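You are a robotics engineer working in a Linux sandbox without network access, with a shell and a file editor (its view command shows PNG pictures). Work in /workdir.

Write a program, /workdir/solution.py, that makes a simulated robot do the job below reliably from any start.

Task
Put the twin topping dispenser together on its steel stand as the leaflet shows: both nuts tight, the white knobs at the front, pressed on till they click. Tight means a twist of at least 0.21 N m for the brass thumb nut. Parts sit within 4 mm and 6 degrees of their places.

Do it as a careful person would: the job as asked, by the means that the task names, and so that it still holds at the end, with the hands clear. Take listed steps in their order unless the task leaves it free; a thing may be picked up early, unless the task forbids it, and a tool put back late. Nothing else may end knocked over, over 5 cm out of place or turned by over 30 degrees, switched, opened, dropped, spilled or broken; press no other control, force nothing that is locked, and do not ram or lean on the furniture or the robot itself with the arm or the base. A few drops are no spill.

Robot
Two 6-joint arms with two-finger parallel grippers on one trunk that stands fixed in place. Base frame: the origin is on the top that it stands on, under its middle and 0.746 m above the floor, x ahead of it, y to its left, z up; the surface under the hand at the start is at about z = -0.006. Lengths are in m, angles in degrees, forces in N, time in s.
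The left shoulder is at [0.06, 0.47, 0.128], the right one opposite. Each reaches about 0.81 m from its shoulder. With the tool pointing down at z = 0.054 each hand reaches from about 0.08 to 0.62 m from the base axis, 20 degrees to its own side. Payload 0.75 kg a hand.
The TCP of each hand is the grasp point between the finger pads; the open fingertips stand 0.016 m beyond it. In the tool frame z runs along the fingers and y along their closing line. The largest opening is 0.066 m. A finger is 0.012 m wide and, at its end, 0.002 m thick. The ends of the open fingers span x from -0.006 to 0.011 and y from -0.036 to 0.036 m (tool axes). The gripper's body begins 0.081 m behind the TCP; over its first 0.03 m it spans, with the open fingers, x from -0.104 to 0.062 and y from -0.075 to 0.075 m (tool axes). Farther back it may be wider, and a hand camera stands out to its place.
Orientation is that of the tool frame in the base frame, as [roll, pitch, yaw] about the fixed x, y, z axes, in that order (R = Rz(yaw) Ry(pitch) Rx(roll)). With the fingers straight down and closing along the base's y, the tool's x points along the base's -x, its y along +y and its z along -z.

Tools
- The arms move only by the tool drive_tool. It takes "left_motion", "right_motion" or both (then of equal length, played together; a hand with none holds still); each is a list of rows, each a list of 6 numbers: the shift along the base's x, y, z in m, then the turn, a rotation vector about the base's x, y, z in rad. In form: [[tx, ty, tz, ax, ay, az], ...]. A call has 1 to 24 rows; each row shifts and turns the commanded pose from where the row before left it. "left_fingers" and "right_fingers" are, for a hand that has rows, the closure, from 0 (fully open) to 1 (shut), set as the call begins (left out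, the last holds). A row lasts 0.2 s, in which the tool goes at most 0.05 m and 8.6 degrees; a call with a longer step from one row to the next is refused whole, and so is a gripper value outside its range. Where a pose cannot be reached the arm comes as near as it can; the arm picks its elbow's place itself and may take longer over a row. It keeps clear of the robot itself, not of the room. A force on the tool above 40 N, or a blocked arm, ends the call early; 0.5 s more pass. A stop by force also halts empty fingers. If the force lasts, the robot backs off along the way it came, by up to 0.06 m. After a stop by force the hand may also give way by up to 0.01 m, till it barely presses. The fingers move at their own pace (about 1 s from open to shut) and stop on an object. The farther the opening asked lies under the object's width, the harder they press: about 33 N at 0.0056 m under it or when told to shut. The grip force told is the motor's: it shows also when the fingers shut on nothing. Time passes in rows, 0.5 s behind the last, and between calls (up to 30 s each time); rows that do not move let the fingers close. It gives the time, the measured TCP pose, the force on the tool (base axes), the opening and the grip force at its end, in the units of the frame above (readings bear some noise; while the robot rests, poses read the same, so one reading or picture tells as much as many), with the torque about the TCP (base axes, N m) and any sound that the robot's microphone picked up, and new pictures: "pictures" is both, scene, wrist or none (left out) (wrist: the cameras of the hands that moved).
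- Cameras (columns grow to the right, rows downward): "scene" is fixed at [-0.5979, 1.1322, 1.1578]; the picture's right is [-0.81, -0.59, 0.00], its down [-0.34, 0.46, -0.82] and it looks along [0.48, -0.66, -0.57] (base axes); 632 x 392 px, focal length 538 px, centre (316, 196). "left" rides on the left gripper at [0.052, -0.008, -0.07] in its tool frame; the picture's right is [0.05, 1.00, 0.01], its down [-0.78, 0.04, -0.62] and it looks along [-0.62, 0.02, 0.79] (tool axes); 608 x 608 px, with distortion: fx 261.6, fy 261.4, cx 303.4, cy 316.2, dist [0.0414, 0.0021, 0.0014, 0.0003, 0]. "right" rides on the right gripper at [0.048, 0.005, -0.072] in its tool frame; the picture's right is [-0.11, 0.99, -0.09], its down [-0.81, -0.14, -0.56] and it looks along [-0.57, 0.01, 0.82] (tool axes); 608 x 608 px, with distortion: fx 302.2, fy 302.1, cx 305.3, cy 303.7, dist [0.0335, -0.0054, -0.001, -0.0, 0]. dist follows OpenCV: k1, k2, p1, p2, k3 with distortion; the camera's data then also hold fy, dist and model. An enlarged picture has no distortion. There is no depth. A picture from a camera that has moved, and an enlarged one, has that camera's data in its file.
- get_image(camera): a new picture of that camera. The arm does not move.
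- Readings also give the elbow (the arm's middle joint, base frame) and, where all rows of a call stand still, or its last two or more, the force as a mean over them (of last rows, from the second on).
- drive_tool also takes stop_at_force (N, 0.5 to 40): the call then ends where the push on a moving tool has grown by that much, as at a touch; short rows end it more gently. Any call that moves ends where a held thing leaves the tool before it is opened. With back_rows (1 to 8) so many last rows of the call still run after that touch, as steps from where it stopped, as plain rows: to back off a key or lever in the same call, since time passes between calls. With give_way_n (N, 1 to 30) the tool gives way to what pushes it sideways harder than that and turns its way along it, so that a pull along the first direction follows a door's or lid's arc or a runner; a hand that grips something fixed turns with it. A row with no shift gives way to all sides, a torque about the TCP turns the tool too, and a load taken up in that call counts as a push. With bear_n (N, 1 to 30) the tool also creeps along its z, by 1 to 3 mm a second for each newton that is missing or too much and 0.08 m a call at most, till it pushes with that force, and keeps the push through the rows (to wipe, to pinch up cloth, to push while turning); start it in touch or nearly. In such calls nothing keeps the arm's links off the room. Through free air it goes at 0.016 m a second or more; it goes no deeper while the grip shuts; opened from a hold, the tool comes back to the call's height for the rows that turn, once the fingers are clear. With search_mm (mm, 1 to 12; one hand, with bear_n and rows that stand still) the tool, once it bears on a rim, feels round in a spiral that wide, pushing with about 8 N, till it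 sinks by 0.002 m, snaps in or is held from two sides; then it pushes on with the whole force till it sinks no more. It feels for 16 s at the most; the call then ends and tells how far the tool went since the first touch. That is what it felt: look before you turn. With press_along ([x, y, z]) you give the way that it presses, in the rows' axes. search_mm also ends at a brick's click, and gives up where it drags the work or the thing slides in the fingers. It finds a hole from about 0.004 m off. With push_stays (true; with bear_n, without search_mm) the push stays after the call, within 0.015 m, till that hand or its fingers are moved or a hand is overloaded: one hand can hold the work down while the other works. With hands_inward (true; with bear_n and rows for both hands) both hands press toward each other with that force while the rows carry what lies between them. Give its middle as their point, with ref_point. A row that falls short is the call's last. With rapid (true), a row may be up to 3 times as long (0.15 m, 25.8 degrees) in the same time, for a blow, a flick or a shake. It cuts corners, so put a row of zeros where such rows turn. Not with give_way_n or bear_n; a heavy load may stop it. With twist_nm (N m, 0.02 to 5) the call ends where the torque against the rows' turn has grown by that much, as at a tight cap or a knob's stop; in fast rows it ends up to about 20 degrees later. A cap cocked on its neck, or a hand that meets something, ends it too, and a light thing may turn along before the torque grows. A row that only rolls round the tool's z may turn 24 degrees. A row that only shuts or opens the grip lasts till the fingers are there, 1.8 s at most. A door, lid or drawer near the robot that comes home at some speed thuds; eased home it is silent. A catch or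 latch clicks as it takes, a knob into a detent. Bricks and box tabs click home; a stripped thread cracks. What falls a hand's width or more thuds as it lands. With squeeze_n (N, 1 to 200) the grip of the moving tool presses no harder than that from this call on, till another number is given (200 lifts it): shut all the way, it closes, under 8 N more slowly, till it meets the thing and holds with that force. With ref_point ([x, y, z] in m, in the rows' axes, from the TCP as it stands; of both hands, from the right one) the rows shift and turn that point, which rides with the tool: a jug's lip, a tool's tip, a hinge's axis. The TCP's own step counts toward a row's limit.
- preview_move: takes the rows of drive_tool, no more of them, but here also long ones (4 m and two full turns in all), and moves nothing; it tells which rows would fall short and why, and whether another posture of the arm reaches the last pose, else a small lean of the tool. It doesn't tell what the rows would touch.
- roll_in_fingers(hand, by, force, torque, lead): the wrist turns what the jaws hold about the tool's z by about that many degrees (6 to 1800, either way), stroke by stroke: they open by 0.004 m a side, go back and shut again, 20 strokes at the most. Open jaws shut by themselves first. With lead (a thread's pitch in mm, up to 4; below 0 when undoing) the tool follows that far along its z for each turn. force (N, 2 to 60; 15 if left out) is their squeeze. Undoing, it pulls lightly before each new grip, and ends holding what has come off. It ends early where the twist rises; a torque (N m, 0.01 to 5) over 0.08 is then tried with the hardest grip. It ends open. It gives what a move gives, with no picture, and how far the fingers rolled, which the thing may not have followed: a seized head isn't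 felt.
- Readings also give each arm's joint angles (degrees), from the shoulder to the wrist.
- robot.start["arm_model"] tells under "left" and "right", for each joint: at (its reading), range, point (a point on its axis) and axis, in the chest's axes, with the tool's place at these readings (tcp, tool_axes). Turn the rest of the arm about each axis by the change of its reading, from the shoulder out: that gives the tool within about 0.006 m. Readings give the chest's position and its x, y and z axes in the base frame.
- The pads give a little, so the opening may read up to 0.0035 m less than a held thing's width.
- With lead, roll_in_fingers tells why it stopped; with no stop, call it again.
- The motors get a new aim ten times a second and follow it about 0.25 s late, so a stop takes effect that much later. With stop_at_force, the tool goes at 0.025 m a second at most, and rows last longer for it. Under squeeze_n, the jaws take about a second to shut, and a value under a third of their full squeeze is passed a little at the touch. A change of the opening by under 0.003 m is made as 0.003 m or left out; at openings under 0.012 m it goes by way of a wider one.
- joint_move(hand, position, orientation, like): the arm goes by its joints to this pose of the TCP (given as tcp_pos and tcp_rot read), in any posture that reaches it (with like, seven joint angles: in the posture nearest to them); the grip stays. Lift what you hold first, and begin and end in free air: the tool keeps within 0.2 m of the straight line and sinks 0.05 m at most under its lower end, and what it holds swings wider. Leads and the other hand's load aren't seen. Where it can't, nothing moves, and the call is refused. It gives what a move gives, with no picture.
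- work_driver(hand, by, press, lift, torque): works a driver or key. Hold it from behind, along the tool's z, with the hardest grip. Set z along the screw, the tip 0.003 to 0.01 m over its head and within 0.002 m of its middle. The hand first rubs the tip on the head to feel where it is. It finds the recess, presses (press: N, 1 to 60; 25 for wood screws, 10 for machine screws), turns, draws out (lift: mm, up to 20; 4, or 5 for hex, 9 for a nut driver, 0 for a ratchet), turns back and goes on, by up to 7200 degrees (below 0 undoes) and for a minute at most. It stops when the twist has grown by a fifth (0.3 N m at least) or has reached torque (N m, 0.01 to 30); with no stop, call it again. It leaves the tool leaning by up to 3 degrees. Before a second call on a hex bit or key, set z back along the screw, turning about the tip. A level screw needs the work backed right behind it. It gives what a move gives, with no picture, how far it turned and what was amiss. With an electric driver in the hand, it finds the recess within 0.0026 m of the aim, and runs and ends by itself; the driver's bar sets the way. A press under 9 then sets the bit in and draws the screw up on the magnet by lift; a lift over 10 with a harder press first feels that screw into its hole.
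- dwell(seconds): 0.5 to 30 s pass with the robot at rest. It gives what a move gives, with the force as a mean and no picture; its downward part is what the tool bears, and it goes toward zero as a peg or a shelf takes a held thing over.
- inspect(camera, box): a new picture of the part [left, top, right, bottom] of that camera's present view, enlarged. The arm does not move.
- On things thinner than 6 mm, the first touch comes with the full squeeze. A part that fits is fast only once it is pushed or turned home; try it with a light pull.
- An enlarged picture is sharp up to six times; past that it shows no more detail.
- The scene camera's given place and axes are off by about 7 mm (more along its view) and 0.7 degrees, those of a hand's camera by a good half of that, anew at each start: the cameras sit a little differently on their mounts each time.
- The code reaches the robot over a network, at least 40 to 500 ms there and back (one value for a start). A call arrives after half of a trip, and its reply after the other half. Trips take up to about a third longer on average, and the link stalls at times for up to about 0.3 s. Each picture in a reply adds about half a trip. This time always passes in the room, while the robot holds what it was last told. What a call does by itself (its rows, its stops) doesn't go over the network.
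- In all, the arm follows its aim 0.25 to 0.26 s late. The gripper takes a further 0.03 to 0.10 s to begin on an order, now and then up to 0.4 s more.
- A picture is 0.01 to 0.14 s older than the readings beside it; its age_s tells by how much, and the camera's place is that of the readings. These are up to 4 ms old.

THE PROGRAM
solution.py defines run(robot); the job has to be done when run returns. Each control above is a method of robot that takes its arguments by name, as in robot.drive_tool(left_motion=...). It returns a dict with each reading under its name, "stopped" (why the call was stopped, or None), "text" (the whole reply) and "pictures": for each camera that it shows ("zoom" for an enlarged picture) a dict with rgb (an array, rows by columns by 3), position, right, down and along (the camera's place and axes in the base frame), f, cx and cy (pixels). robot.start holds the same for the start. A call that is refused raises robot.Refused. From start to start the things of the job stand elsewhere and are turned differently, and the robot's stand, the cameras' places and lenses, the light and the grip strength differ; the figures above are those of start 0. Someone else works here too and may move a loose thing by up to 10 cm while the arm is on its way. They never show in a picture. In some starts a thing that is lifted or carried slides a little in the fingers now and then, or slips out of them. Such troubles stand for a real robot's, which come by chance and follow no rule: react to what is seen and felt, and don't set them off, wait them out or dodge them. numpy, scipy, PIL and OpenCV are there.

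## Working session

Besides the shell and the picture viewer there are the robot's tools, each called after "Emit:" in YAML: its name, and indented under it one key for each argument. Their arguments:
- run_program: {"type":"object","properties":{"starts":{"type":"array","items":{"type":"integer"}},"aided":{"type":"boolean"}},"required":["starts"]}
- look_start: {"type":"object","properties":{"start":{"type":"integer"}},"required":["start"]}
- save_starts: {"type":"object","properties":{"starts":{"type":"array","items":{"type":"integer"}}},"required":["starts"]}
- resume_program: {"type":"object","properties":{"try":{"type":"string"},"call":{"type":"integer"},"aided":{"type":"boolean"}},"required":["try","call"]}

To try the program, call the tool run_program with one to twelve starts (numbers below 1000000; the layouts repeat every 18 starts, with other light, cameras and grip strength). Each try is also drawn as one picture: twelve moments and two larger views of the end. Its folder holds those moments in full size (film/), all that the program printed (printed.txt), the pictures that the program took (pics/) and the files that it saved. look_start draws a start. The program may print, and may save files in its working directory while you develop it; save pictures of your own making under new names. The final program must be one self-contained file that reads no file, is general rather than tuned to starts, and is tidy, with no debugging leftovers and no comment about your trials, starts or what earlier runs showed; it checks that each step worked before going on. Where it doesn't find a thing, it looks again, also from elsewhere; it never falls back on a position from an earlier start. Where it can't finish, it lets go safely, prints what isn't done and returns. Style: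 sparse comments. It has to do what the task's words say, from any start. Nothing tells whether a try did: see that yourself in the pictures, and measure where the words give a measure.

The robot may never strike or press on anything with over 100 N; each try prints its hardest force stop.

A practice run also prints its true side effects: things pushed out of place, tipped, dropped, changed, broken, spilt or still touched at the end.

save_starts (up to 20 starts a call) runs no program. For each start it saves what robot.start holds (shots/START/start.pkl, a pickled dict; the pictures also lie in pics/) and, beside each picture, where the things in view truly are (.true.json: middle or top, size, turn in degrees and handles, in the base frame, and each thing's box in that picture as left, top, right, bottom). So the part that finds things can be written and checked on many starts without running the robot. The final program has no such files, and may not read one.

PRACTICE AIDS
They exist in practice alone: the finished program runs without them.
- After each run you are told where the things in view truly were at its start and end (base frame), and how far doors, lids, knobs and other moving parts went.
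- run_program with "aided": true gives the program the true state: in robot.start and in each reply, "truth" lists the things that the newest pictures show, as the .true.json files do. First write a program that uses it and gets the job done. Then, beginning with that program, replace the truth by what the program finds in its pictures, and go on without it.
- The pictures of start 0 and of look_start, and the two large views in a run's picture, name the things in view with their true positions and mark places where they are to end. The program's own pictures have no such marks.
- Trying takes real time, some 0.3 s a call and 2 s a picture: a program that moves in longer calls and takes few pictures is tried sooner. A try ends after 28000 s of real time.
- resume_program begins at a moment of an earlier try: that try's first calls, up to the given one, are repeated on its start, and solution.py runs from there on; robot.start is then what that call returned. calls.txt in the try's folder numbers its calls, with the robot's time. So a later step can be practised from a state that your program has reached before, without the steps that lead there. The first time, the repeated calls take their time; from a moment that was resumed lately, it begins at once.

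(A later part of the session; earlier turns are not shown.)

```bash
cd /workdir && sed -n 1,420p src/70_job.py
```

```text
# ---------------------------------------------------------------- the job

# hand poses of the first look round: x, y to the arm's own side, z, then inward turn, pitch and roll in degrees
SURVEY = [(0.31, 0.48, 0.22, -10, -25, 10), (0.39, 0.44, 0.2, 40, 5, 0), (0.32, 0.41, 0.28, 90, -25, -10),
          (0.23, 0.38, 0.28, 130, -25, -5), (0.4, 0.18, 0.28, 140, -20, -15), (0.34, 0.11, 0.2, 75, 25, 0),
          (0.33, 0.29, 0.28, 50, -15, -20), (0.25, 0.15, 0.2, 30, 0, 10), (0.39, 0.14, 0.28, -50, -20, 15),
          (0.17, 0.21, 0.28, -10, -15, 5), (0.19, 0.2, 0.28, 20, -20, 10)]
SEARCHED = [(0.15, 0.25), (0.45, 0.35), (0.2, 0), (0.5, 0), (0.15, -0.25), (0.4, -0.35)]
# what each part sits on, its place in that one's frame and how deep it goes in, in mm
SEATS = {"dish": ("stand", (0, 0, 12.1), 4.5),
         "bridge": ("stand", (0, 0, POST_TOP), STUD_TOP - POST_TOP),
         "nut": ("stand", (0, POST_Y, POST_TOP + 8), 12),
         "chute": ("bridge", (0, WINDOW_Y, -16), 24),
         "wheel": ("chute", (0, 0, 52.5), 22),
         "hopper": ("chute", (0, 0, 44), 10),
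         "knob": ("wheel", (-44, 0, 0), 15),
         "lid": ("hopper", (0, 0, 117), 8)}
# how a part may have slid and turned between the fingers
SLIDES = [shift(x * MM, 0, z * MM) @ turn(y=angle * DEG) for angle in (0, -14, 14, -30, 30)
          for x, z in ((0, 0), (0, 7), (-7, 3), (7, 3))]
SIDE_NAMES = {0: "", 1: "left ", -1: "right "}
UNSEEN = 0.33
FASTENED = ("nut", "knob")
SEATED = np.array([0.4 * MM, 0.4 * MM, 0.2 * MM, 0.1 * DEG, 0.1 * DEG, 0.4 * DEG])
STANDING = np.array([MM, MM, 0.05 * MM, 0.01 * DEG, 0.01 * DEG, 0.5 * DEG])
THREAD = 8.5 * MM
STROKE = 158 * DEG
RUNNING_TWIST, TIGHT = 0.12, 0.32
FULL_SQUEEZE = 200
# how far the waist may be aimed ahead for a lasting push; a harder one is cut short by the robot
STEADY_LEAD = 7 * DEG


class Job(Rig):
    def __init__(self, robot):
        super().__init__(robot)
        self.stand, self.lenses, self.built = None, {}, {}
        self.last_seen, self.missed, self.faults = {}, set(), []

    def survey(self):
        for arm in sorted(self.arms, key=lambda a: -abs(a.tool[1, 3])):
            self.park(arm)
        views = []
        for pose in SURVEY:
            self.drive({arm: [arm.posture(*pose)] for arm in self.arms}, opening=OPENING)
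            views += [self.view(arm) for arm in self.arms]
        self.lenses = {view.arm: view for view in views}
        self.table, agreeing = calibrate(views, self.arms)
        colours = top_colours(views, self.table)
        self.scale = rough_scale(self.table, colours, views)
        self.bodies += find(self, "stand", 1, colours, views)
        if not self.bodies and not self.search("stand"):
            raise Failed("the stand is nowhere to be seen")
        self.stand = self.built["stand", 0] = self.bodies[0]
        for kind, count in COUNTS.items():
            self.bodies += find(self, kind, count, colours, views, tumbled=kind == "nut")
            if kind == "bridge":
                self.refine_scale(views)
                self.bodies += find_leaflet(self.table, colours, views, self.stand)
        self.rests = [(Shape([box(*b.shape.high / MM + 18)]), b.pose) for b in self.bodies if b.kind in ("bridge", "knob")]
        self.knob_rest = find_rest(self.loose("knob"), self.table, views, self.bodies)
        log(self.scale, self.table, agreeing, [(b.kind, round(b.agreement, 2)) for b in self.bodies])

    def refine_scale(self, views):
        for _ in range(4):
            self.scale = round(self.scale * growth(self.bodies, views, self.bodies), 4)
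            for body in self.bodies:
                body.shape = shape_of(body.kind, self.scale)
                fit({body: LYING}, best_views(body, views, self.bodies, 9), self.bodies, 1.5 * MM, 0.5 * MM)

    def look_around(self, point, distance=0.36):
        """Views of the table around a point, from several sides."""
        views = []
        for arm in sorted(self.arms, key=lambda a: norm(a.shoulder - point)):
            options = list(sights(self, arm, point, distance, (45, 60, 75)))
            chosen = []
            for _ in range(min(len(options), 4 - len(views))):
                chosen.append(max(options, key=lambda o: o[0][2] * np.prod([norm(o[0] - c[0]) for c in chosen])))
                self.park(self.other(arm))
                self.travel(arm, chosen[-1][1], opening=OPENING)
                views.append(self.view(arm))
        return views

    def search(self, kind):
        """Looks for a missing part where it was last, then all over the table. Tells whether it was found."""
        last = self.last_seen.get(kind, (0.3, 0))
        for place in [last] + sorted(SEARCHED, key=lambda place: norm(np.subtract(place, last))):
            views = self.look_around(np.r_[place, self.table])
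            found = views and find(self, kind, 1, top_colours(views, self.table), views, tumbled=True)
            if found and found[0].agreement < CLEAR:
                views += self.look_around(found[0].middle, 0.28)
                found = find(self, kind, 1, top_colours(views, self.table), views, tumbled=True)
            log("search", len(views), [(b.pose[:3, 3], b.pose[2, :3], b.agreement) for b in found])
            show("search", views, found)
            if found:
                self.bodies += found
                return True
        return False

    def faces_as_thought(self, knob):
        """Looks at one end of a loose knob and corrects which way round it is taken to lie."""
        point, axis = knob.pose[:3, 3], knob.pose[:3, 0]
        blockers = self.fixtures + [(b.shape, b.placed) for b in self.bodies if b is not knob]
        options = [(abs(sight @ axis) - norm(arm.shoulder - point) / 2, arm, q) for arm in self.arms for distance in (0.25, 0.34)
                   for sight, q in sights(self, arm, point, distance, (35, 45, 55, 65))
                   if not hidden(point + distance * sight, point[None], blockers)[0]]
        if not options:
            return True
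        _, arm, q = max(options, key=lambda option: option[0])
        self.park(self.other(arm))
        self.travel(arm, q, opening=OPENING)
        view = self.close_view(arm, self.lenses[arm], point, 0.07)
        self.confirm(knob, view)
        if bored_end(knob, view) > 0:
            return True
        knob.pose = knob.pose @ turn(z=np.pi)
        return False

    def confirm(self, body, view):
        before = body.pose
        fit({body: LYING}, [view], self.bodies)
        log("look", between(before, body.pose), agreement(body, [view], self.bodies))
        show("look", [view], [body])
        if agreement(body, [view], self.bodies) < min(0.4, 0.75 * body.agreement):
            raise Lost(body, "has been moved")

    def loose(self, kind):
        return [b for b in self.bodies if b.kind == kind and b not in self.built.values()]

    def support(self, kind, side):
        below = SEATS[kind][0]
        return self.built[below, 0 if below in ("stand", "bridge") else side]

    def seat(self, kind, side):
        place = np.array(SEATS[kind][1]) * [1, side, 1]
        return self.support(kind, side).placed @ shift(*place * MM * self.scale)

    def way_out(self, kind):
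        """The direction in which a part leaves its seat."""
        return -self.stand.pose[:3, 0] if kind == "knob" else UP

    def plan(self, body, side):
        seats = [self.seat(body.kind, side) @ T for T in same_poses(body.kind)]
        return transfers(self, body, seats, shift(*self.way_out(body.kind) * (SEATS[body.kind][2] * MM * self.scale + 0.022)))

    def close_on(self, body, arm, grip):
        """Goes in on a body from just before it and grips it."""
        self.move(arm, body.placed @ grip.backed(0.006), opening=grip.opening(12 * MM))
        self.reach(arm, body.placed @ grip.backed(0.006), 3 * MM)
        self.move(arm, shift(z=MM) @ body.placed @ grip.pose, 0.2)
        self.reach(arm, body.placed @ grip.pose)
        self.set_fingers(arm, 0, squeeze_n=FULL_SQUEEZE)
        log("width", arm.width, grip.width, between(body.placed @ grip.pose, arm.tool))
        if abs(arm.width - grip.width) > 4 * MM:
            self.back_off(arm, grip, 12 * MM)
            return False
        return True

    def back_off(self, arm, grip, play=7 * MM):
        self.set_fingers(arm, grip.opening(play))
        self.move(arm, arm.tool @ shift(z=-grip.depth - 0.025))

    def look_at_held(self, arm):
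        body, view = arm.held, self.view(arm)
        before = body.placed
        fit({body: ADRIFT / 2}, [view], self.bodies, 3 * MM, 0.4 * MM)
        log("held", between(before, body.placed), agreement(body, [view], self.bodies))
        show("held", [view], [body])
        if arm.width < 4 * MM and agreement(body, [view], self.bodies) < 0.2:
            raise Lost(arm.let_go(), "is not in the fingers")

    def pick(self, body, arm, grip):
        self.park(self.other(arm))
        self.travel(arm, arm.readings(body.pose @ grip.backed(0.03)), opening=OPENING)
        self.confirm(body, self.view(arm))
        self.setbacks.append(body.pose @ grip.pose)
        if not self.close_on(body, arm, grip):
            raise Lost(body, "was not gripped")
        self.setbacks.pop()
        freed = levered(self, body)
        arm.take(body, grip)
        if freed is not None:
            self.lever_out(arm, freed)
        else:
            self.move(arm, shift(z=0.035) @ arm.tool if body.placed[2, 3] > 0.07 else lifted(arm.tool), 0.3)
        self.look_at_held(arm)

    def lever_out(self, arm, freed):
        """Levers a knob out from between the rails, and makes sure that its rest stays behind."""
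        start, rest = arm.tool, self.knob_rest
        self.move(arm, freed @ inv(arm.held.pose), 0.2, touching=True)
        self.move(arm, shift(z=0.03) @ arm.tool, 0.15)
        self.move(arm, shift(z=0.045) @ start, 0.3)
        views = [self.view(arm)]
        left, taken = (best_fitting([Body("rest", rest.shape, T @ rest.pose @ turn(z=angle * DEG)) for angle in range(-9, 10, 3)],
                                    views, self.bodies, 0.012) for T in (np.eye(4), arm.tool @ inv(start)))
        log("rest", left.agreement, taken.agreement, between(rest.pose, left.pose))
        show("rest", views, [left, taken])
        if taken.agreement > max(left.agreement, UNSEEN):
            self.move(arm, start, 0.1, touching=True)
            arm.let_go()
            self.back_off(arm, arm.grip)
            raise Failed("a knob sticks in its rest")
        for knob in self.loose("knob"):
            if not knob.holder and apart(knob.pose, rest.pose)[0] < 0.055 and left.agreement > UNSEEN:
                knob.pose = left.pose @ inv(rest.pose) @ knob.pose
        rest.pose = left.pose if left.agreement > UNSEEN else rest.pose

    def put_down(self, arm, pose):
        body = arm.held
        self.travel(arm, arm.readings(lifted(pose @ arm.grip.pose)))
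        self.look_at_held(arm)
        self.move(arm, shift(z=8 * MM) @ pose @ inv(body.pose), 0.2)
        self.move(arm, shift(z=-MM) @ pose @ inv(body.pose), 0.08, touching=True)
        arm.let_go()
        body.pose = shift(*(body.pose - pose)[:2, 3]) @ pose
        self.back_off(arm, arm.grip)

    def free_hands(self):
        """Draws both hands back from the work and lays aside what they hold."""
        for arm in sorted(self.arms, key=lambda a: bool(a.held)):
            close = self.clearance(arm, arm.q) < 0.01
            if close and not arm.held:
                self.set_fingers(arm, arm.width + 0.01)
                self.move(arm, arm.tool @ shift(z=-0.045), 0.2, touching=True)
            if close and arm.held:
                away = self.way_out(arm.held.kind) if arm.tool[2, 3] > 0.1 else UP
                self.move(arm, shift(*0.04 * away) @ arm.tool, 0.1, touching=True)
            if arm.held:
                self.park(self.other(arm))
                self.put_down(arm, resting_pose(self, arm))

    def built_spreads(self):
        return {b: SEATED if b.holder else STANDING for b in self.built.values()}

    def watch(self, watcher, stations, spots, radius):
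        """Close views of the spots from each of these joint angles."""
        views = []
        for q in stations:
            if np.abs(q - watcher.q).max() > 3 * DEG:
                self.travel(watcher, q, opening=OPENING)
            views += [self.close_view(watcher, self.lenses[watcher], spot, radius) for spot in spots]
        return views

    def measure(self, arm, support, spots, radius, stations):
        """Finds how the thing in an arm's hand stands to the dispenser, with the other arm looking on."""
        body, views = arm.held, self.watch(self.other(arm), stations, spots, radius) + [self.view(arm)]
        before = body.placed, support.placed
        if refit(body, [slid @ body.pose for slid in SLIDES], views, self.bodies) < UNSEEN:
            show("unseen", views, [body, support])
            raise Failed(f"a {body.kind} has shifted in the fingers")
        fit({**self.built_spreads(), body: ADRIFT}, views, self.bodies, 1.5 * MM, 0.25 * MM, steady=False)
        log("measure", between(before[0], body.placed), between(before[1], support.placed), [round(agreement(b, [v], self.bodies), 2) for b in (body, support) for v in views])
        show("measure", views, [body, support])

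    def lower_in(self, body, side, arm, pose):
        """Lines a part up over its seat and lets it down; a nut only as far as the thread."""
        kind, support = body.kind, self.support(body.kind, side)
        short = THREAD * self.scale * (kind == "nut")
        entry = SEATS[kind][2] * MM * self.scale - short
        seat = inv(support.placed) @ shift(z=short) @ pose
        self.travel(arm, arm.readings(shift(z=short + entry + 0.022) @ pose @ inv(body.pose)))
        self.move(arm, shift(z=short + entry + 0.012) @ pose @ inv(body.pose))
        ends = {"dish": (-0.07, 0.07), "bridge": (-0.11, 0.11)}.get(kind, (0,))
        spots = apply(support.placed @ seat, [(0, y, 0) for y in ends]) + UP * entry
        stations = viewpoints(self, self.other(arm), [body, support], spots, 0.065)
        corners = np.array(rectangle(*np.minimum(body.shape.high[:2], [0.025, 0.125]), 0))
        radius, reached = norm(corners[0, :2]), entry - 1.5 * MM
        for attempt in range(12):
            self.measure(arm, support, spots, 0.05 if kind == "nut" else 0.07, stations[-1:] if attempt % 4 else stations)
            heights = (apply(body.placed, corners) - apply(support.placed @ seat, corners))[:, 2]
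            log("at", between(support.placed @ seat, body.placed), heights.min() / MM, heights.max() / MM)
            home = heights.mean() < (1.8 if short else 1.2) * MM and heights.max() < 2.6 * MM
            if home or reached < heights.max() < min(0.58 * entry, 6 * MM):
                return
            goal = support.placed @ seat @ inv(body.pose)
            if heights.max() < reached:
                reached, height = heights.max() - MM, max(heights.mean() - 10 * MM, -1.5 * MM)
                self.move(arm, shift(z=height) @ goal, 0.06, touching=True)
                self.wiggle(arm, body.placed[:3, 3], 0.8 * MM)
                continue
            reached = entry - 1.5 * MM
            if attempt:
                self.move(arm, shift(z=entry + 10 * MM - heights.min()) @ arm.tool, 0.15, touching=True)
            for z in (6.5, 3.5):
                self.move(arm, shift(z=entry + z * MM) @ goal, 0.1)
            self.trim(arm, shift(z=entry + 3 * MM) @ goal, body.pose[:3, 3], radius)
            self.dip(arm, shift(z=entry - 5 * MM) @ goal, body.pose[:3, 3], radius)
            if not short:
                self.wiggle(arm, body.placed[:3, 3], 1.6 * MM)
        raise Failed(f"a {kind} does not go into its seat")

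    def stroke(self, arm, centre, firm, starting):
        """Turns the nut in the fingers on, bit by bit, till it resists or the hand strays.

        Tells whether it resisted, and where its centre was felt to be.
        """
        twist, step = (TIGHT, 3 * DEG) if firm else (RUNNING_TWIST, 7.5 * DEG)
        aims, height, width, stopped = arm.bearing_down(1) if starting else arm.at_ease, arm.tool[2, 3], arm.width, None
        while True:
            point, beside = arm.tool[:3, 3], apply(inv(arm.tool), centre)[0]
            centre = apply(arm.tool, (beside, 0, 0))
            if stopped or arm.twist > twist:
                return not stopped or "torque" in stopped, centre
            if arm.q[5] > STROKE - 20 * DEG or abs(beside) > 3 * MM or abs(point[2] - height) > 5 * MM or arm.width < width - 2 * MM:
                return False, centre
            angle = min(7 * step, STROKE - arm.q[5])
            swing = apply(arm.tool @ shift(beside) @ turn(z=angle), (-beside, 0, 0)) - point
            aims = np.where(STICKY, aims, arm.at_ease + arm.steering(point) @ swing + angle * np.eye(6)[5])
            stopped = self.play({arm: arm.rows_to(aims, 7)}, twist_nm=twist)

    def run_down(self, arm, centre, width):
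        """Runs a nut down its stud, stroke by stroke, till it has twice withstood the full twist."""
        lowest, turned, resisted, withstood = centre[2] + FINGERTIP + 5.5 * MM, 0, False, 0
        for _ in range(30):
            self.set_fingers(arm, width + 0.022)
            self.anchor(arm)
            self.drive({arm: [np.r_[arm.q[:5], -60 * DEG if resisted else -STROKE]]}, 1, touching=True)
            height = lowest + 0.8 * THREAD * max(1 - turned / (2000 * DEG), 0)
            self.reach(arm, shift(*centre[:2], height) @ turn(z=heading(arm.tool @ DOWN)) @ DOWN, 2 * MM)
            firm, roll = resisted, arm.q[5]
            self.set_fingers(arm, 0, squeeze_n=FULL_SQUEEZE if firm else 14)
            if abs(arm.width - width) > 4 * MM:
                raise Failed("the fingers miss a nut")
            resisted, centre = self.stroke(arm, centre, firm, turned < 400 * DEG)
            log("stroke", firm, resisted, turned / DEG, centre, arm.q[5] / DEG, arm.width)
            turned, withstood = turned + arm.q[5] - roll, (withstood + 1) * (firm and resisted)
            if withstood == 2:
                return
        raise Failed("a nut turns on and on")

    def screw_on(self, nut, side, arm):
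        """Tightens the nut that has been set on a stud, beginning anew after a mishap if it is still there."""
        width = arm.width
        arm.let_go()
        for _ in range(3):
            nut.pose = self.seat("nut", side)
            with contextlib.suppress(Failed):
                return self.run_down(arm, nut.pose[:3, 3], width)
            self.back_off(arm, arm.grip, 0.02)
            views = [self.view(a) for a in self.arms]
            self.locate_stand(views)
            if refit(nut, [self.seat("nut", side) @ shift(z=z * MM) for z in (9, 5, 0)], views, self.bodies) < UNSEEN:
                raise Lost(nut, "fell off its stud")
        self.faults.append("a nut does not get tight")

    def slide_on(self, knob, side, arm, pose):
        """Lines a knob up with its shaft and works it on, with a light hand, up to its catch."""
        wheel, entry = self.support("knob", side), SEATS["knob"][2] * MM * self.scale
        seat = inv(wheel.placed) @ pose
        self.travel(arm, arm.readings(pose @ shift(-entry - 0.022) @ inv(knob.pose)))
        self.move(arm, pose @ shift(-entry - 0.01) @ inv(knob.pose))
        spots = [apply(wheel.placed, (wheel.shape.low[0], 0, 0))]
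        stations = viewpoints(self, self.other(arm), [knob, wheel], spots, 0.04)
        for _ in range(3):
            self.measure(arm, wheel, spots, 0.06, stations)
            home = wheel.placed @ seat
            self.settle(arm, home @ shift(-entry - 4 * MM) @ inv(knob.pose), 1.5 * MM)
            for gap in (entry + MM, entry - 4 * MM):
                point = knob.placed[:3, 3]
                self.drive({arm: [arm.q + arm.steering(point) @ (apply(home, (-gap, 0, 0)) - point)]}, 0.06, touching=True)
            for push in (1.5, 1.5, 2, 2, 3, 3):
                self.work_along(arm, knob.placed[:3, 3], home, push)
                log("slide", push, apply(inv(home), knob.placed[:3, 3]))
                if apply(inv(home), knob.placed[:3, 3])[0] > -1.5 * MM:
                    self.work_along(arm, knob.placed[:3, 3], home, 2)
                    break
            self.measure(arm, wheel, spots, 0.06, stations[-1:])
            log("on", apply(inv(wheel.holder.placed), knob.placed[:3, 3]) / self.scale)
            if apply(inv(wheel.holder.placed), knob.placed[:3, 3])[0] > (SEATS["knob"][1][0] - 2.5) * MM * self.scale:
                return
            self.move(arm, home @ shift(-entry - 0.01) @ inv(knob.pose), 0.1, touching=True)
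        raise Failed("a knob does not go onto its shaft")

    def hold_down(self, helper, side, pushed):
        """Takes hold of a hopper, if one can be reached clear of the other arm. Tells the grip."""
        for hopper in (self.built["hopper", side], self.built["hopper", -side]):
            if grip := steadying_grip(self, helper, hopper, pushed):
                self.travel(helper, helper.readings(hopper.placed @ grip.backed(0.03)), opening=OPENING)
                return grip if self.close_on(hopper, helper, grip) else None

    def press_home(self, knob, side, arm, helped):
        """Presses a knob ever harder, rocking it so that it cannot bind, till it clicks or the stand gives way."""
        helper, clicks, inward, point = self.other(arm), self.clicks, -self.way_out("knob"), knob.placed[:3, 3]
        loads = {arm: arm.give(point) @ (inward - 0.25 * UP)}
        grip = helped and self.hold_down(helper, side, arm.q + 24 * loads[arm])
        if grip:
            loads[helper] = helper.give(helper.tool[:3, 3]) @ -UP
        pivot = shift(*point) @ turn(z=heading(self.stand.pose))
        rocking = [arm.readings(pivot @ turn(y=w.real) @ turn(z=w.imag) @ inv(pivot) @ arm.tool) - arm.q for w in spiral(3.5 * DEG, 2)]
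        at_ease, steady = {a: a.at_ease for a in loads}, STEADY_LEAD / abs(loads[arm][0])
        for push in (9, 11, 13, 14.5, 16, 17.5, 19, 21, 23, 25, 27):
            aims = {a: at_ease[a] + min(push, steady) * loads[a] for a in loads}
            rows = {a: a.rows_to(aims[a], 5) for a in loads}
            shove = np.clip(push - steady, 0, 10) * loads[arm] * [1, 0, 0, 0, 0, 0]
            rows[arm] += [arm.rows_to(aims[arm] + extra, 1)[0] for extra in rocking + [shove] * 3]
            self.play(rows)
            advance = (knob.placed[:3, 3] - point) @ inward
            log("push", push, steady, apply(inv(self.built["chute", side].placed), knob.placed[:3, 3]) / self.scale)
            if self.clicks > clicks or advance > 0.012:
                break
        at_ease[arm] += arm.steering(point) @ inward * max(advance - 5 * MM, 0)
        self.play({a: a.rows_to(at_ease[a], 8) for a in loads})
        if grip:
            self.back_off(helper, grip, 12 * MM)

    def click_on(self, knob, side, arm, pose):
        """Presses a knob onto its shaft: with one hand first, then with the other holding the dispenser down."""
        seat, clicks = inv(self.stand.pose) @ pose, self.clicks
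        for helped in (False, True, True):
            self.slide_on(knob, side, arm, self.stand.pose @ seat)
            if self.clicks == clicks:
                self.press_home(knob, side, arm, helped)
            if self.clicks > clicks:
                return
            self.move(arm, shift(*0.035 * self.way_out("knob")) @ arm.tool, 0.1, touching=True)
            self.locate_stand([self.view(a) for a in self.arms])
        raise Failed("a knob does not click")

    def locate_stand(self, views):
```

```bash
cd /workdir && sed -n 420,620p src/70_job.py; cat dev/x_dev.py dev/x_full.py
```

```text
    def locate_stand(self, views):
        """Finds the stand again, as it may have been pushed."""
        stand = self.stand
        trials = [Body("stand", stand.shape, stand.pose @ turn(z=angle * DEG)) for angle in range(-9, 10)]
        others = [b for b in self.bodies if b is not stand]
        found = best_fitting(trials, views, others, 0.03)
        log("stand", between(stand.pose, found.pose), found.agreement, agreement(stand, views, others))
        if found.agreement > max(SURE, agreement(stand, views, others) + 0.1):
            stand.pose = found.pose
        show("stand", views, [stand])
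        self.level_built()

    def level_built(self):
        """What is built lies flat, and within the play of its seats, once no hand bears on it."""
        for (kind, side), body in self.built.items():
            if body.holder and kind != "knob":
                seat, play = inv(body.holder.placed) @ self.seat(kind, side), np.array([1 + (kind == "wheel"), 1, 1]) * MM
                roll = np.arctan2(body.pose[2, 1], body.pose[2, 2]) * (kind == "wheel")
                body.pose = (seat @ shift(*np.clip((body.pose - seat)[:3, 3], -play, play))
                             @ turn(z=np.clip(heading(body.pose), -DEG, DEG)) @ turn(x=roll))

    def sits_right(self, kind, side, views):
        body, released = self.built[kind, side], self.built[kind, side].pose
        self.level_built()
        seat = inv(body.holder.placed) @ self.seat(kind, side)
        rolls = range(0, 60, 12) if kind == "wheel" else [0]
        refit(body, [seat @ turn(x=roll * DEG) for roll in rolls] + [released], views, self.bodies, 0.6)
        fit({**self.built_spreads(), body: ADRIFT}, views, self.bodies, 1.5 * MM, 0.25 * MM, steady=False)
        miss, body.agreement = between(seat, body.pose), agreement(body, views, self.bodies, 0.8 * MM)
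        askew = np.arccos(body.pose[0, 0]) if kind == "wheel" else norm(miss[3:])
        log("seated", miss, body.agreement)
        show("seated", views, [body, body.holder])
        if kind in FASTENED:
            return body.agreement > UNSEEN and norm(miss[:3]) < 5 * MM
        return body.agreement > UNSEEN and norm(miss[:3]) < 3.5 * MM and miss[2] < 2 * MM and askew < 4.5 * DEG

    def check(self, kind, side, arm):
        """Looks whether a part sits in its seat. If not, it counts as loose again, unless it is fastened."""
        body, watcher = self.built[kind, side], self.other(arm)
        spots, radius = [self.seat(kind, side)[:3, 3]], max(0.07, body.shape.radius)
        views = self.watch(watcher, [watcher.q], spots, radius) + [self.view(arm)]
        right = self.sits_right(kind, side, views)
        if not right:
            self.locate_stand([self.view(a) for a in self.arms])
            views += self.watch(watcher, viewpoints(self, watcher, body.stack()[:2], spots, radius, 3), spots, radius)
            right = self.sits_right(kind, side, views)
        if kind in FASTENED:
            self.faults += [] if right else [f"a {kind} is fast, but not seen in its place"]
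            body.pose = inv(body.holder.placed) @ self.seat(kind, side)
        elif not right:
            self.built.pop((kind, side)).hand_to(None)
            raise Lost(body, "is not in its seat") if body.agreement < UNSEEN else Failed(f"a {kind} does not sit right")
        self.level_built()

    def open_sides(self, kind):
        return [side for side in ((0,) if COUNTS[kind] == 1 else (1, -1)) if (kind, side) not in self.built]

    def imagined(self, body, side):
        """The job as it will stand with this part in its seat."""
        ahead, seated = copy.copy(self), Body(body.kind, body.shape, self.seat(body.kind, side))
        ahead.built = {**self.built, (body.kind, side): seated}
        ahead.bodies = [seated if b is body else b for b in self.bodies]
        return ahead

    def choose(self, kind):
        """The part of a kind to be moved next, the side that it is for, and the transfers that take it there."""
        options = []
        for body, side in itertools.product(self.loose(kind), self.open_sides(kind)):
            chain, cost = self.plan(body, side)
            ahead = self.imagined(body, side)
            twin = sum(ahead.plan(*pair)[1] for pair in zip(ahead.loose(kind), ahead.open_sides(kind)) if chain)
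            farther_first = -apart(chain[-1].pose, shift(*chain[-1].arm.shoulder))[0] if chain else 0
            options.append((cost + min(twin, 1000) + 3 * farther_first, body, side, chain))
        return min(options, key=lambda option: option[0])[1:]

    def stranded(self):
        """The first loose part that no hand could bring to its seat when its turn comes."""
        ahead = self
        for kind in SEATS:
            while ahead.loose(kind):
                body, side, chain = ahead.choose(kind)
                if not chain:
                    return body
                ahead = ahead.imagined(body, side)

    def way_to_the_open(self, body, crowded):
        places = [pose for pose in interim_poses(self, body) if pose[0, 3] < 0.42 and apart(pose, crowded.pose)[0] > 0.15]
        return transfers(self, body, places, shift(z=0.04))[0] if places else []

    def make_room(self, body):
        """Moves a part that is hard to get at into the open, or else one that is in its way. Tells whether it could."""
        others = sorted((b for kind in SEATS for b in self.loose(kind)), key=lambda b: apart(b.pose, body.pose)[0] - b.shape.high[2])
        for mover in [body] + [b for b in others if b is not body][:3]:
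            for arm, grip, pose in self.way_to_the_open(mover, body):
                log("== room", body.kind, mover.kind, arm.side, pose[:3, 3])
                self.pick(mover, arm, grip)
                self.put_down(arm, pose)
                return True
        return False

    def install(self, kind):
        """Puts a part of this kind in its seat, or else one transfer nearer to it."""
        if not self.loose(kind):
            raise Failed(f"a {kind} is nowhere to be seen")
        body, side, chain = self.choose(kind)
        if not chain:
            raise Failed(f"no hand can bring a {kind} to its seat")
        (arm, grip, pose), *later = chain
        log("==", kind, side, arm.side, len(later), "lean", np.arccos(-grip.pose[2, 2]) / DEG, grip.width, (arm.readings(pose @ grip.pose) / DEG).round().tolist())
        if kind == "knob" and not self.faces_as_thought(body):
            return
        self.pick(body, arm, grip)
        self.setbacks.append(pose @ grip.pose)
        if later:
            self.put_down(arm, pose)
        else:
            self.put_in(body, side, arm, pose)
        self.setbacks.pop()

    def put_in(self, body, side, arm, pose):
        kind = body.kind
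        if kind == "knob":
            self.click_on(body, side, arm, pose)
        else:
            self.lower_in(body, side, arm, pose)
        if kind == "nut":
            self.screw_on(body, side, arm)
        else:
            arm.let_go()
        self.back_off(arm, arm.grip)
        body.pose = min((body.pose @ T for T in same_poses(kind) if kind != "wheel"),
                        key=lambda T: apart(T, self.seat(kind, side))[1], default=body.pose)
        body.hand_to(self.support(kind, side))
        self.built[kind, side] = body
        if kind in FASTENED:
            self.locate_stand([self.view(a) for a in self.arms])
        self.check(kind, side, arm)
        if kind == "knob":
            self.check("hopper", side, arm)

    def prepare(self, due):
        """Sees to it that every part is known and within reach. One that isn't found is looked for again when it is due."""
        for kind in SEATS:
            while len(self.loose(kind)) < len(self.open_sides(kind)) and (kind == due or kind not in self.missed):
                checkpoint()
                if not self.search(kind):
                    self.missed.add(kind)
                    break
        for _ in range(4):
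            if not (body := self.stranded()) or not self.make_room(body):
                break

    def assemble(self):
        tries, trouble = collections.Counter(), None
        while kinds := [kind for kind in SEATS if self.open_sides(kind)]:
            checkpoint()
            due = kinds[0]
            if tries[due] > 4 + 4 * COUNTS[due]:
                raise Failed(trouble or f"too many tries with a {due}")
            try:
                if trouble:
                    self.free_hands()
                    self.locate_stand(self.look_around(self.stand.pose[:3, 3]))
                if trouble or not tries:
                    self.prepare(due)
                self.install(due)
                trouble = None
            except Exception as mishap:
                log("FAILED", mishap if isinstance(mishap, Failed) else traceback.format_exc()[-500:])
                trouble = mishap
                if isinstance(mishap, Lost):
                    self.bodies.remove(mishap.body)
                    self.last_seen[mishap.body.kind] = mishap.body.pose[:2, 3]
            tries[due] += 1

    def withdraw(self):
        """Lays aside what the hands still hold and parks them, as far as that can be done."""
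        for arm in self.arms * 2:
                self.free_hands()
                self.park(arm)

    def report(self):
        undone = [f"the {SIDE_NAMES[side]}{kind} is not in place" for kind in SEATS for side in self.open_sides(kind)]
        return "Not done: " + "; ".join(self.faults + undone) if self.faults or undone else "The dispenser is put together."


def run(robot):
    job = Job(robot)
    try:
        job.survey()
        job.assemble()
    except Exception as trouble:
        job.faults.append(str(trouble))
    job.withdraw()
    print(job.report())
import resource,pickle,time,os,sys,traceback
np.set_printoptions(suppress=True,linewidth=200,precision=2,legacy='1.25')
class Tap:
    def __init__(s,robot,n=0): s.r=robot; s.start=robot.start; s.Refused=robot.Refused; s.n=n; s.log=[]
    def __getattr__(s,name):
        def f(**k):
            s.n+=1; r=getattr(s.r,name)(**k); s.log+=[(name,dict(k),r)]*(s.n<40)
            x=' | '.join(l for l in r['text'].split('\n') if l and not l.startswith(('left_','right_','left joints','right joints','chest','time','stops so far')))
            if x and name not in('get_image','inspect'): log('  >',name,x[:400])
            return r
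        return f
def fmt(x):
    if isinstance(x,np.ndarray) and x.shape==(6,): return '['+' '.join(f'{v:.1f}' for v in x[:3]/MM)+' | '+' '.join(f'{v:.1f}' for v in x[3:]/DEG)+']'
    if isinstance(x,np.ndarray) and x.shape==(3,): return '['+' '.join(f'{v:.1f}' for v in (x/MM if abs(x).max()<.7 else x))+']'
    if isinstance(x,float): return f'{x:.3g}'
    return str(x)
def log(*a):
    print(TAP.n,*map(fmt,a),file=open('log.txt','a') if isinstance(TAP,Tap) else None)
    if isinstance(TAP,Tap) and str(a[0]) in('DONE','ERROR','LOST','FAILED'): print(TAP.n,*map(fmt,a))
def show(tag,views,bodies,size=450):
    ims=[]
    if not views: return
    for v in views:
        im=(255*(v.rgb[...,::-1]/255.)**.7).astype(np.uint8); P=[Outline(v,b,JOB.bodies,gap=3).pixels for b in bodies]; im=np.ascontiguousarray(im)
        for j,px in enumerate(P):
            for p in px: cv2.circle(im,tuple((p*16).astype(int)),6,(0,255,255) if j else (255,0,255),-1,cv2.LINE_AA,4)
        ims.append(cv2.resize(im[::-1,::-1],(608,608)))
    cv2.imwrite(f'v{TAP.n:03d}_{tag}.jpg',np.hstack(ims),[1,92])
    dump(f'v{TAP.n:03d}_{tag}.pkl',views,bodies)
def state(j):
    return dict(rests=[(s.high,p) for s,p in j.rests],n=TAP.n,table=j.table,scale=j.scale,arms=[(a.errors,(a.lags,a.rising,a.aim),a.bracket) for a in j.arms],reply={k:v for k,v in j.reply.items() if k!='pictures'},
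      bodies=[(b.kind,round(b.shape.high[1]/shape_of(b.kind,1.).high[1],4),b.pose if isinstance(b.holder,Arm) else b.placed,isinstance(b.holder,Arm) and b.holder.side) for b in j.bodies],last=j.last_seen,kr=j.knob_rest and (round(j.knob_rest.shape.high[0]/.06,3),j.knob_rest.pose),agree=[b.agreement for b in j.bodies],built={k:j.bodies.index(b) for k,b in j.built.items()})
def dump(f,views,bodies): pickle.dump((state(JOB),[v.raw for v in views],[JOB.bodies.index(b) for b in bodies if b in JOB.bodies]),open(f,'wb'))
def restore(j,s):
    j.table,j.scale=s['table'],s['scale']; A={a.side:a for a in j.arms}; j.reply=s['reply']; j.bodies=[]
    for a,(e,l,b) in zip(j.arms,s['arms']): a.bracket=b; a.set_errors(e); a.lags,a.rising,a.aim=l[:3]; a.read(j.reply)
    for k,sc,p,h in s['bodies']:
        b=Body(k,shape_of(k,sc),p); j.bodies.append(b)
        if h: b.holder=A[h]; A[h].held=b; A[h].held_width=A[h].width; A[h].grip=Grip(b.shape,inv(b.pose),A[h].width,0)
    for b,x in zip(j.bodies,s.get('agree',[.5]*99)): b.agreement=x
    j.last_seen=s.get('last',{}); j.knob_rest=s.get('kr') and Body('rest',shape_of('rest',s['kr'][0]),s['kr'][1])
    j.rests=[(Shape([box(*h/MM)]),p) for h,p in s.get('rests',[])]
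    j.built={k:j.bodies[i] for k,i in s['built'].items()}
    j.stand=j.bodies[0]
    for k,b in j.built.items():
        if k[0]!='stand': b.hand_to(j.support(*k))
    j.lenses={a:View(j.robot.start['pictures'][a.side],a,j.arms,j.robot.start) for a in j.arms}
_vi=View.__init__
def _vinit(s,p,arm,arms,reply): _vi(s,p,arm,arms,reply); s.raw=(p,arm.side,{k:v for k,v in reply.items() if k!='pictures'})
View.__init__=_vinit
def checkpoint(): pickle.dump(state(JOB),open(f'c{TAP.n}.pkl','wb')); log('checkpoint',round(time.time()-T0),'s cpu',round(time.process_time()),'MB',resource.getrusage(0).ru_maxrss//1024)
def begin(robot,resume=None):
    global TAP,JOB,T0
    T0=time.time(); TAP=Tap(robot)
    if robot.start.get('time',0)>1:
        d,n=resume; TAP.start=pickle.load(open(f'/workdir/runs/{d}/start.pkl','rb')); TAP.n=n
    pickle.dump(TAP.start,open('start.pkl','wb')); JOB=Job(TAP)
    if TAP.n:
        import glob; f=f'/workdir/runs/{d}/c{n}.pkl'
        restore(JOB,pickle.load(open(f,'rb')) if os.path.exists(f) else pickle.load(open(glob.glob(f'/workdir/runs/{d}/v{n:03d}*.pkl')[0],'rb'))[0])
    return JOB
def save_survey():
    L=[]
    for name,k,r in TAP.log:
        if name=='drive_tool': last=r
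        if name=='get_image': L.append((k['camera'],r['pictures'][k['camera']],last))
    pickle.dump((TAP.start,L),open('log.pkl','wb'))
RESUME=None
def run(robot):
    job=begin(robot,RESUME)
    try:
        if not job.bodies: job.survey(); save_survey(); TAP.log=[]
        job.assemble(); job.withdraw(); log('DONE',job.report())
    except Exception: log('ERROR',traceback.format_exc()[-260:])
    checkpoint()
```

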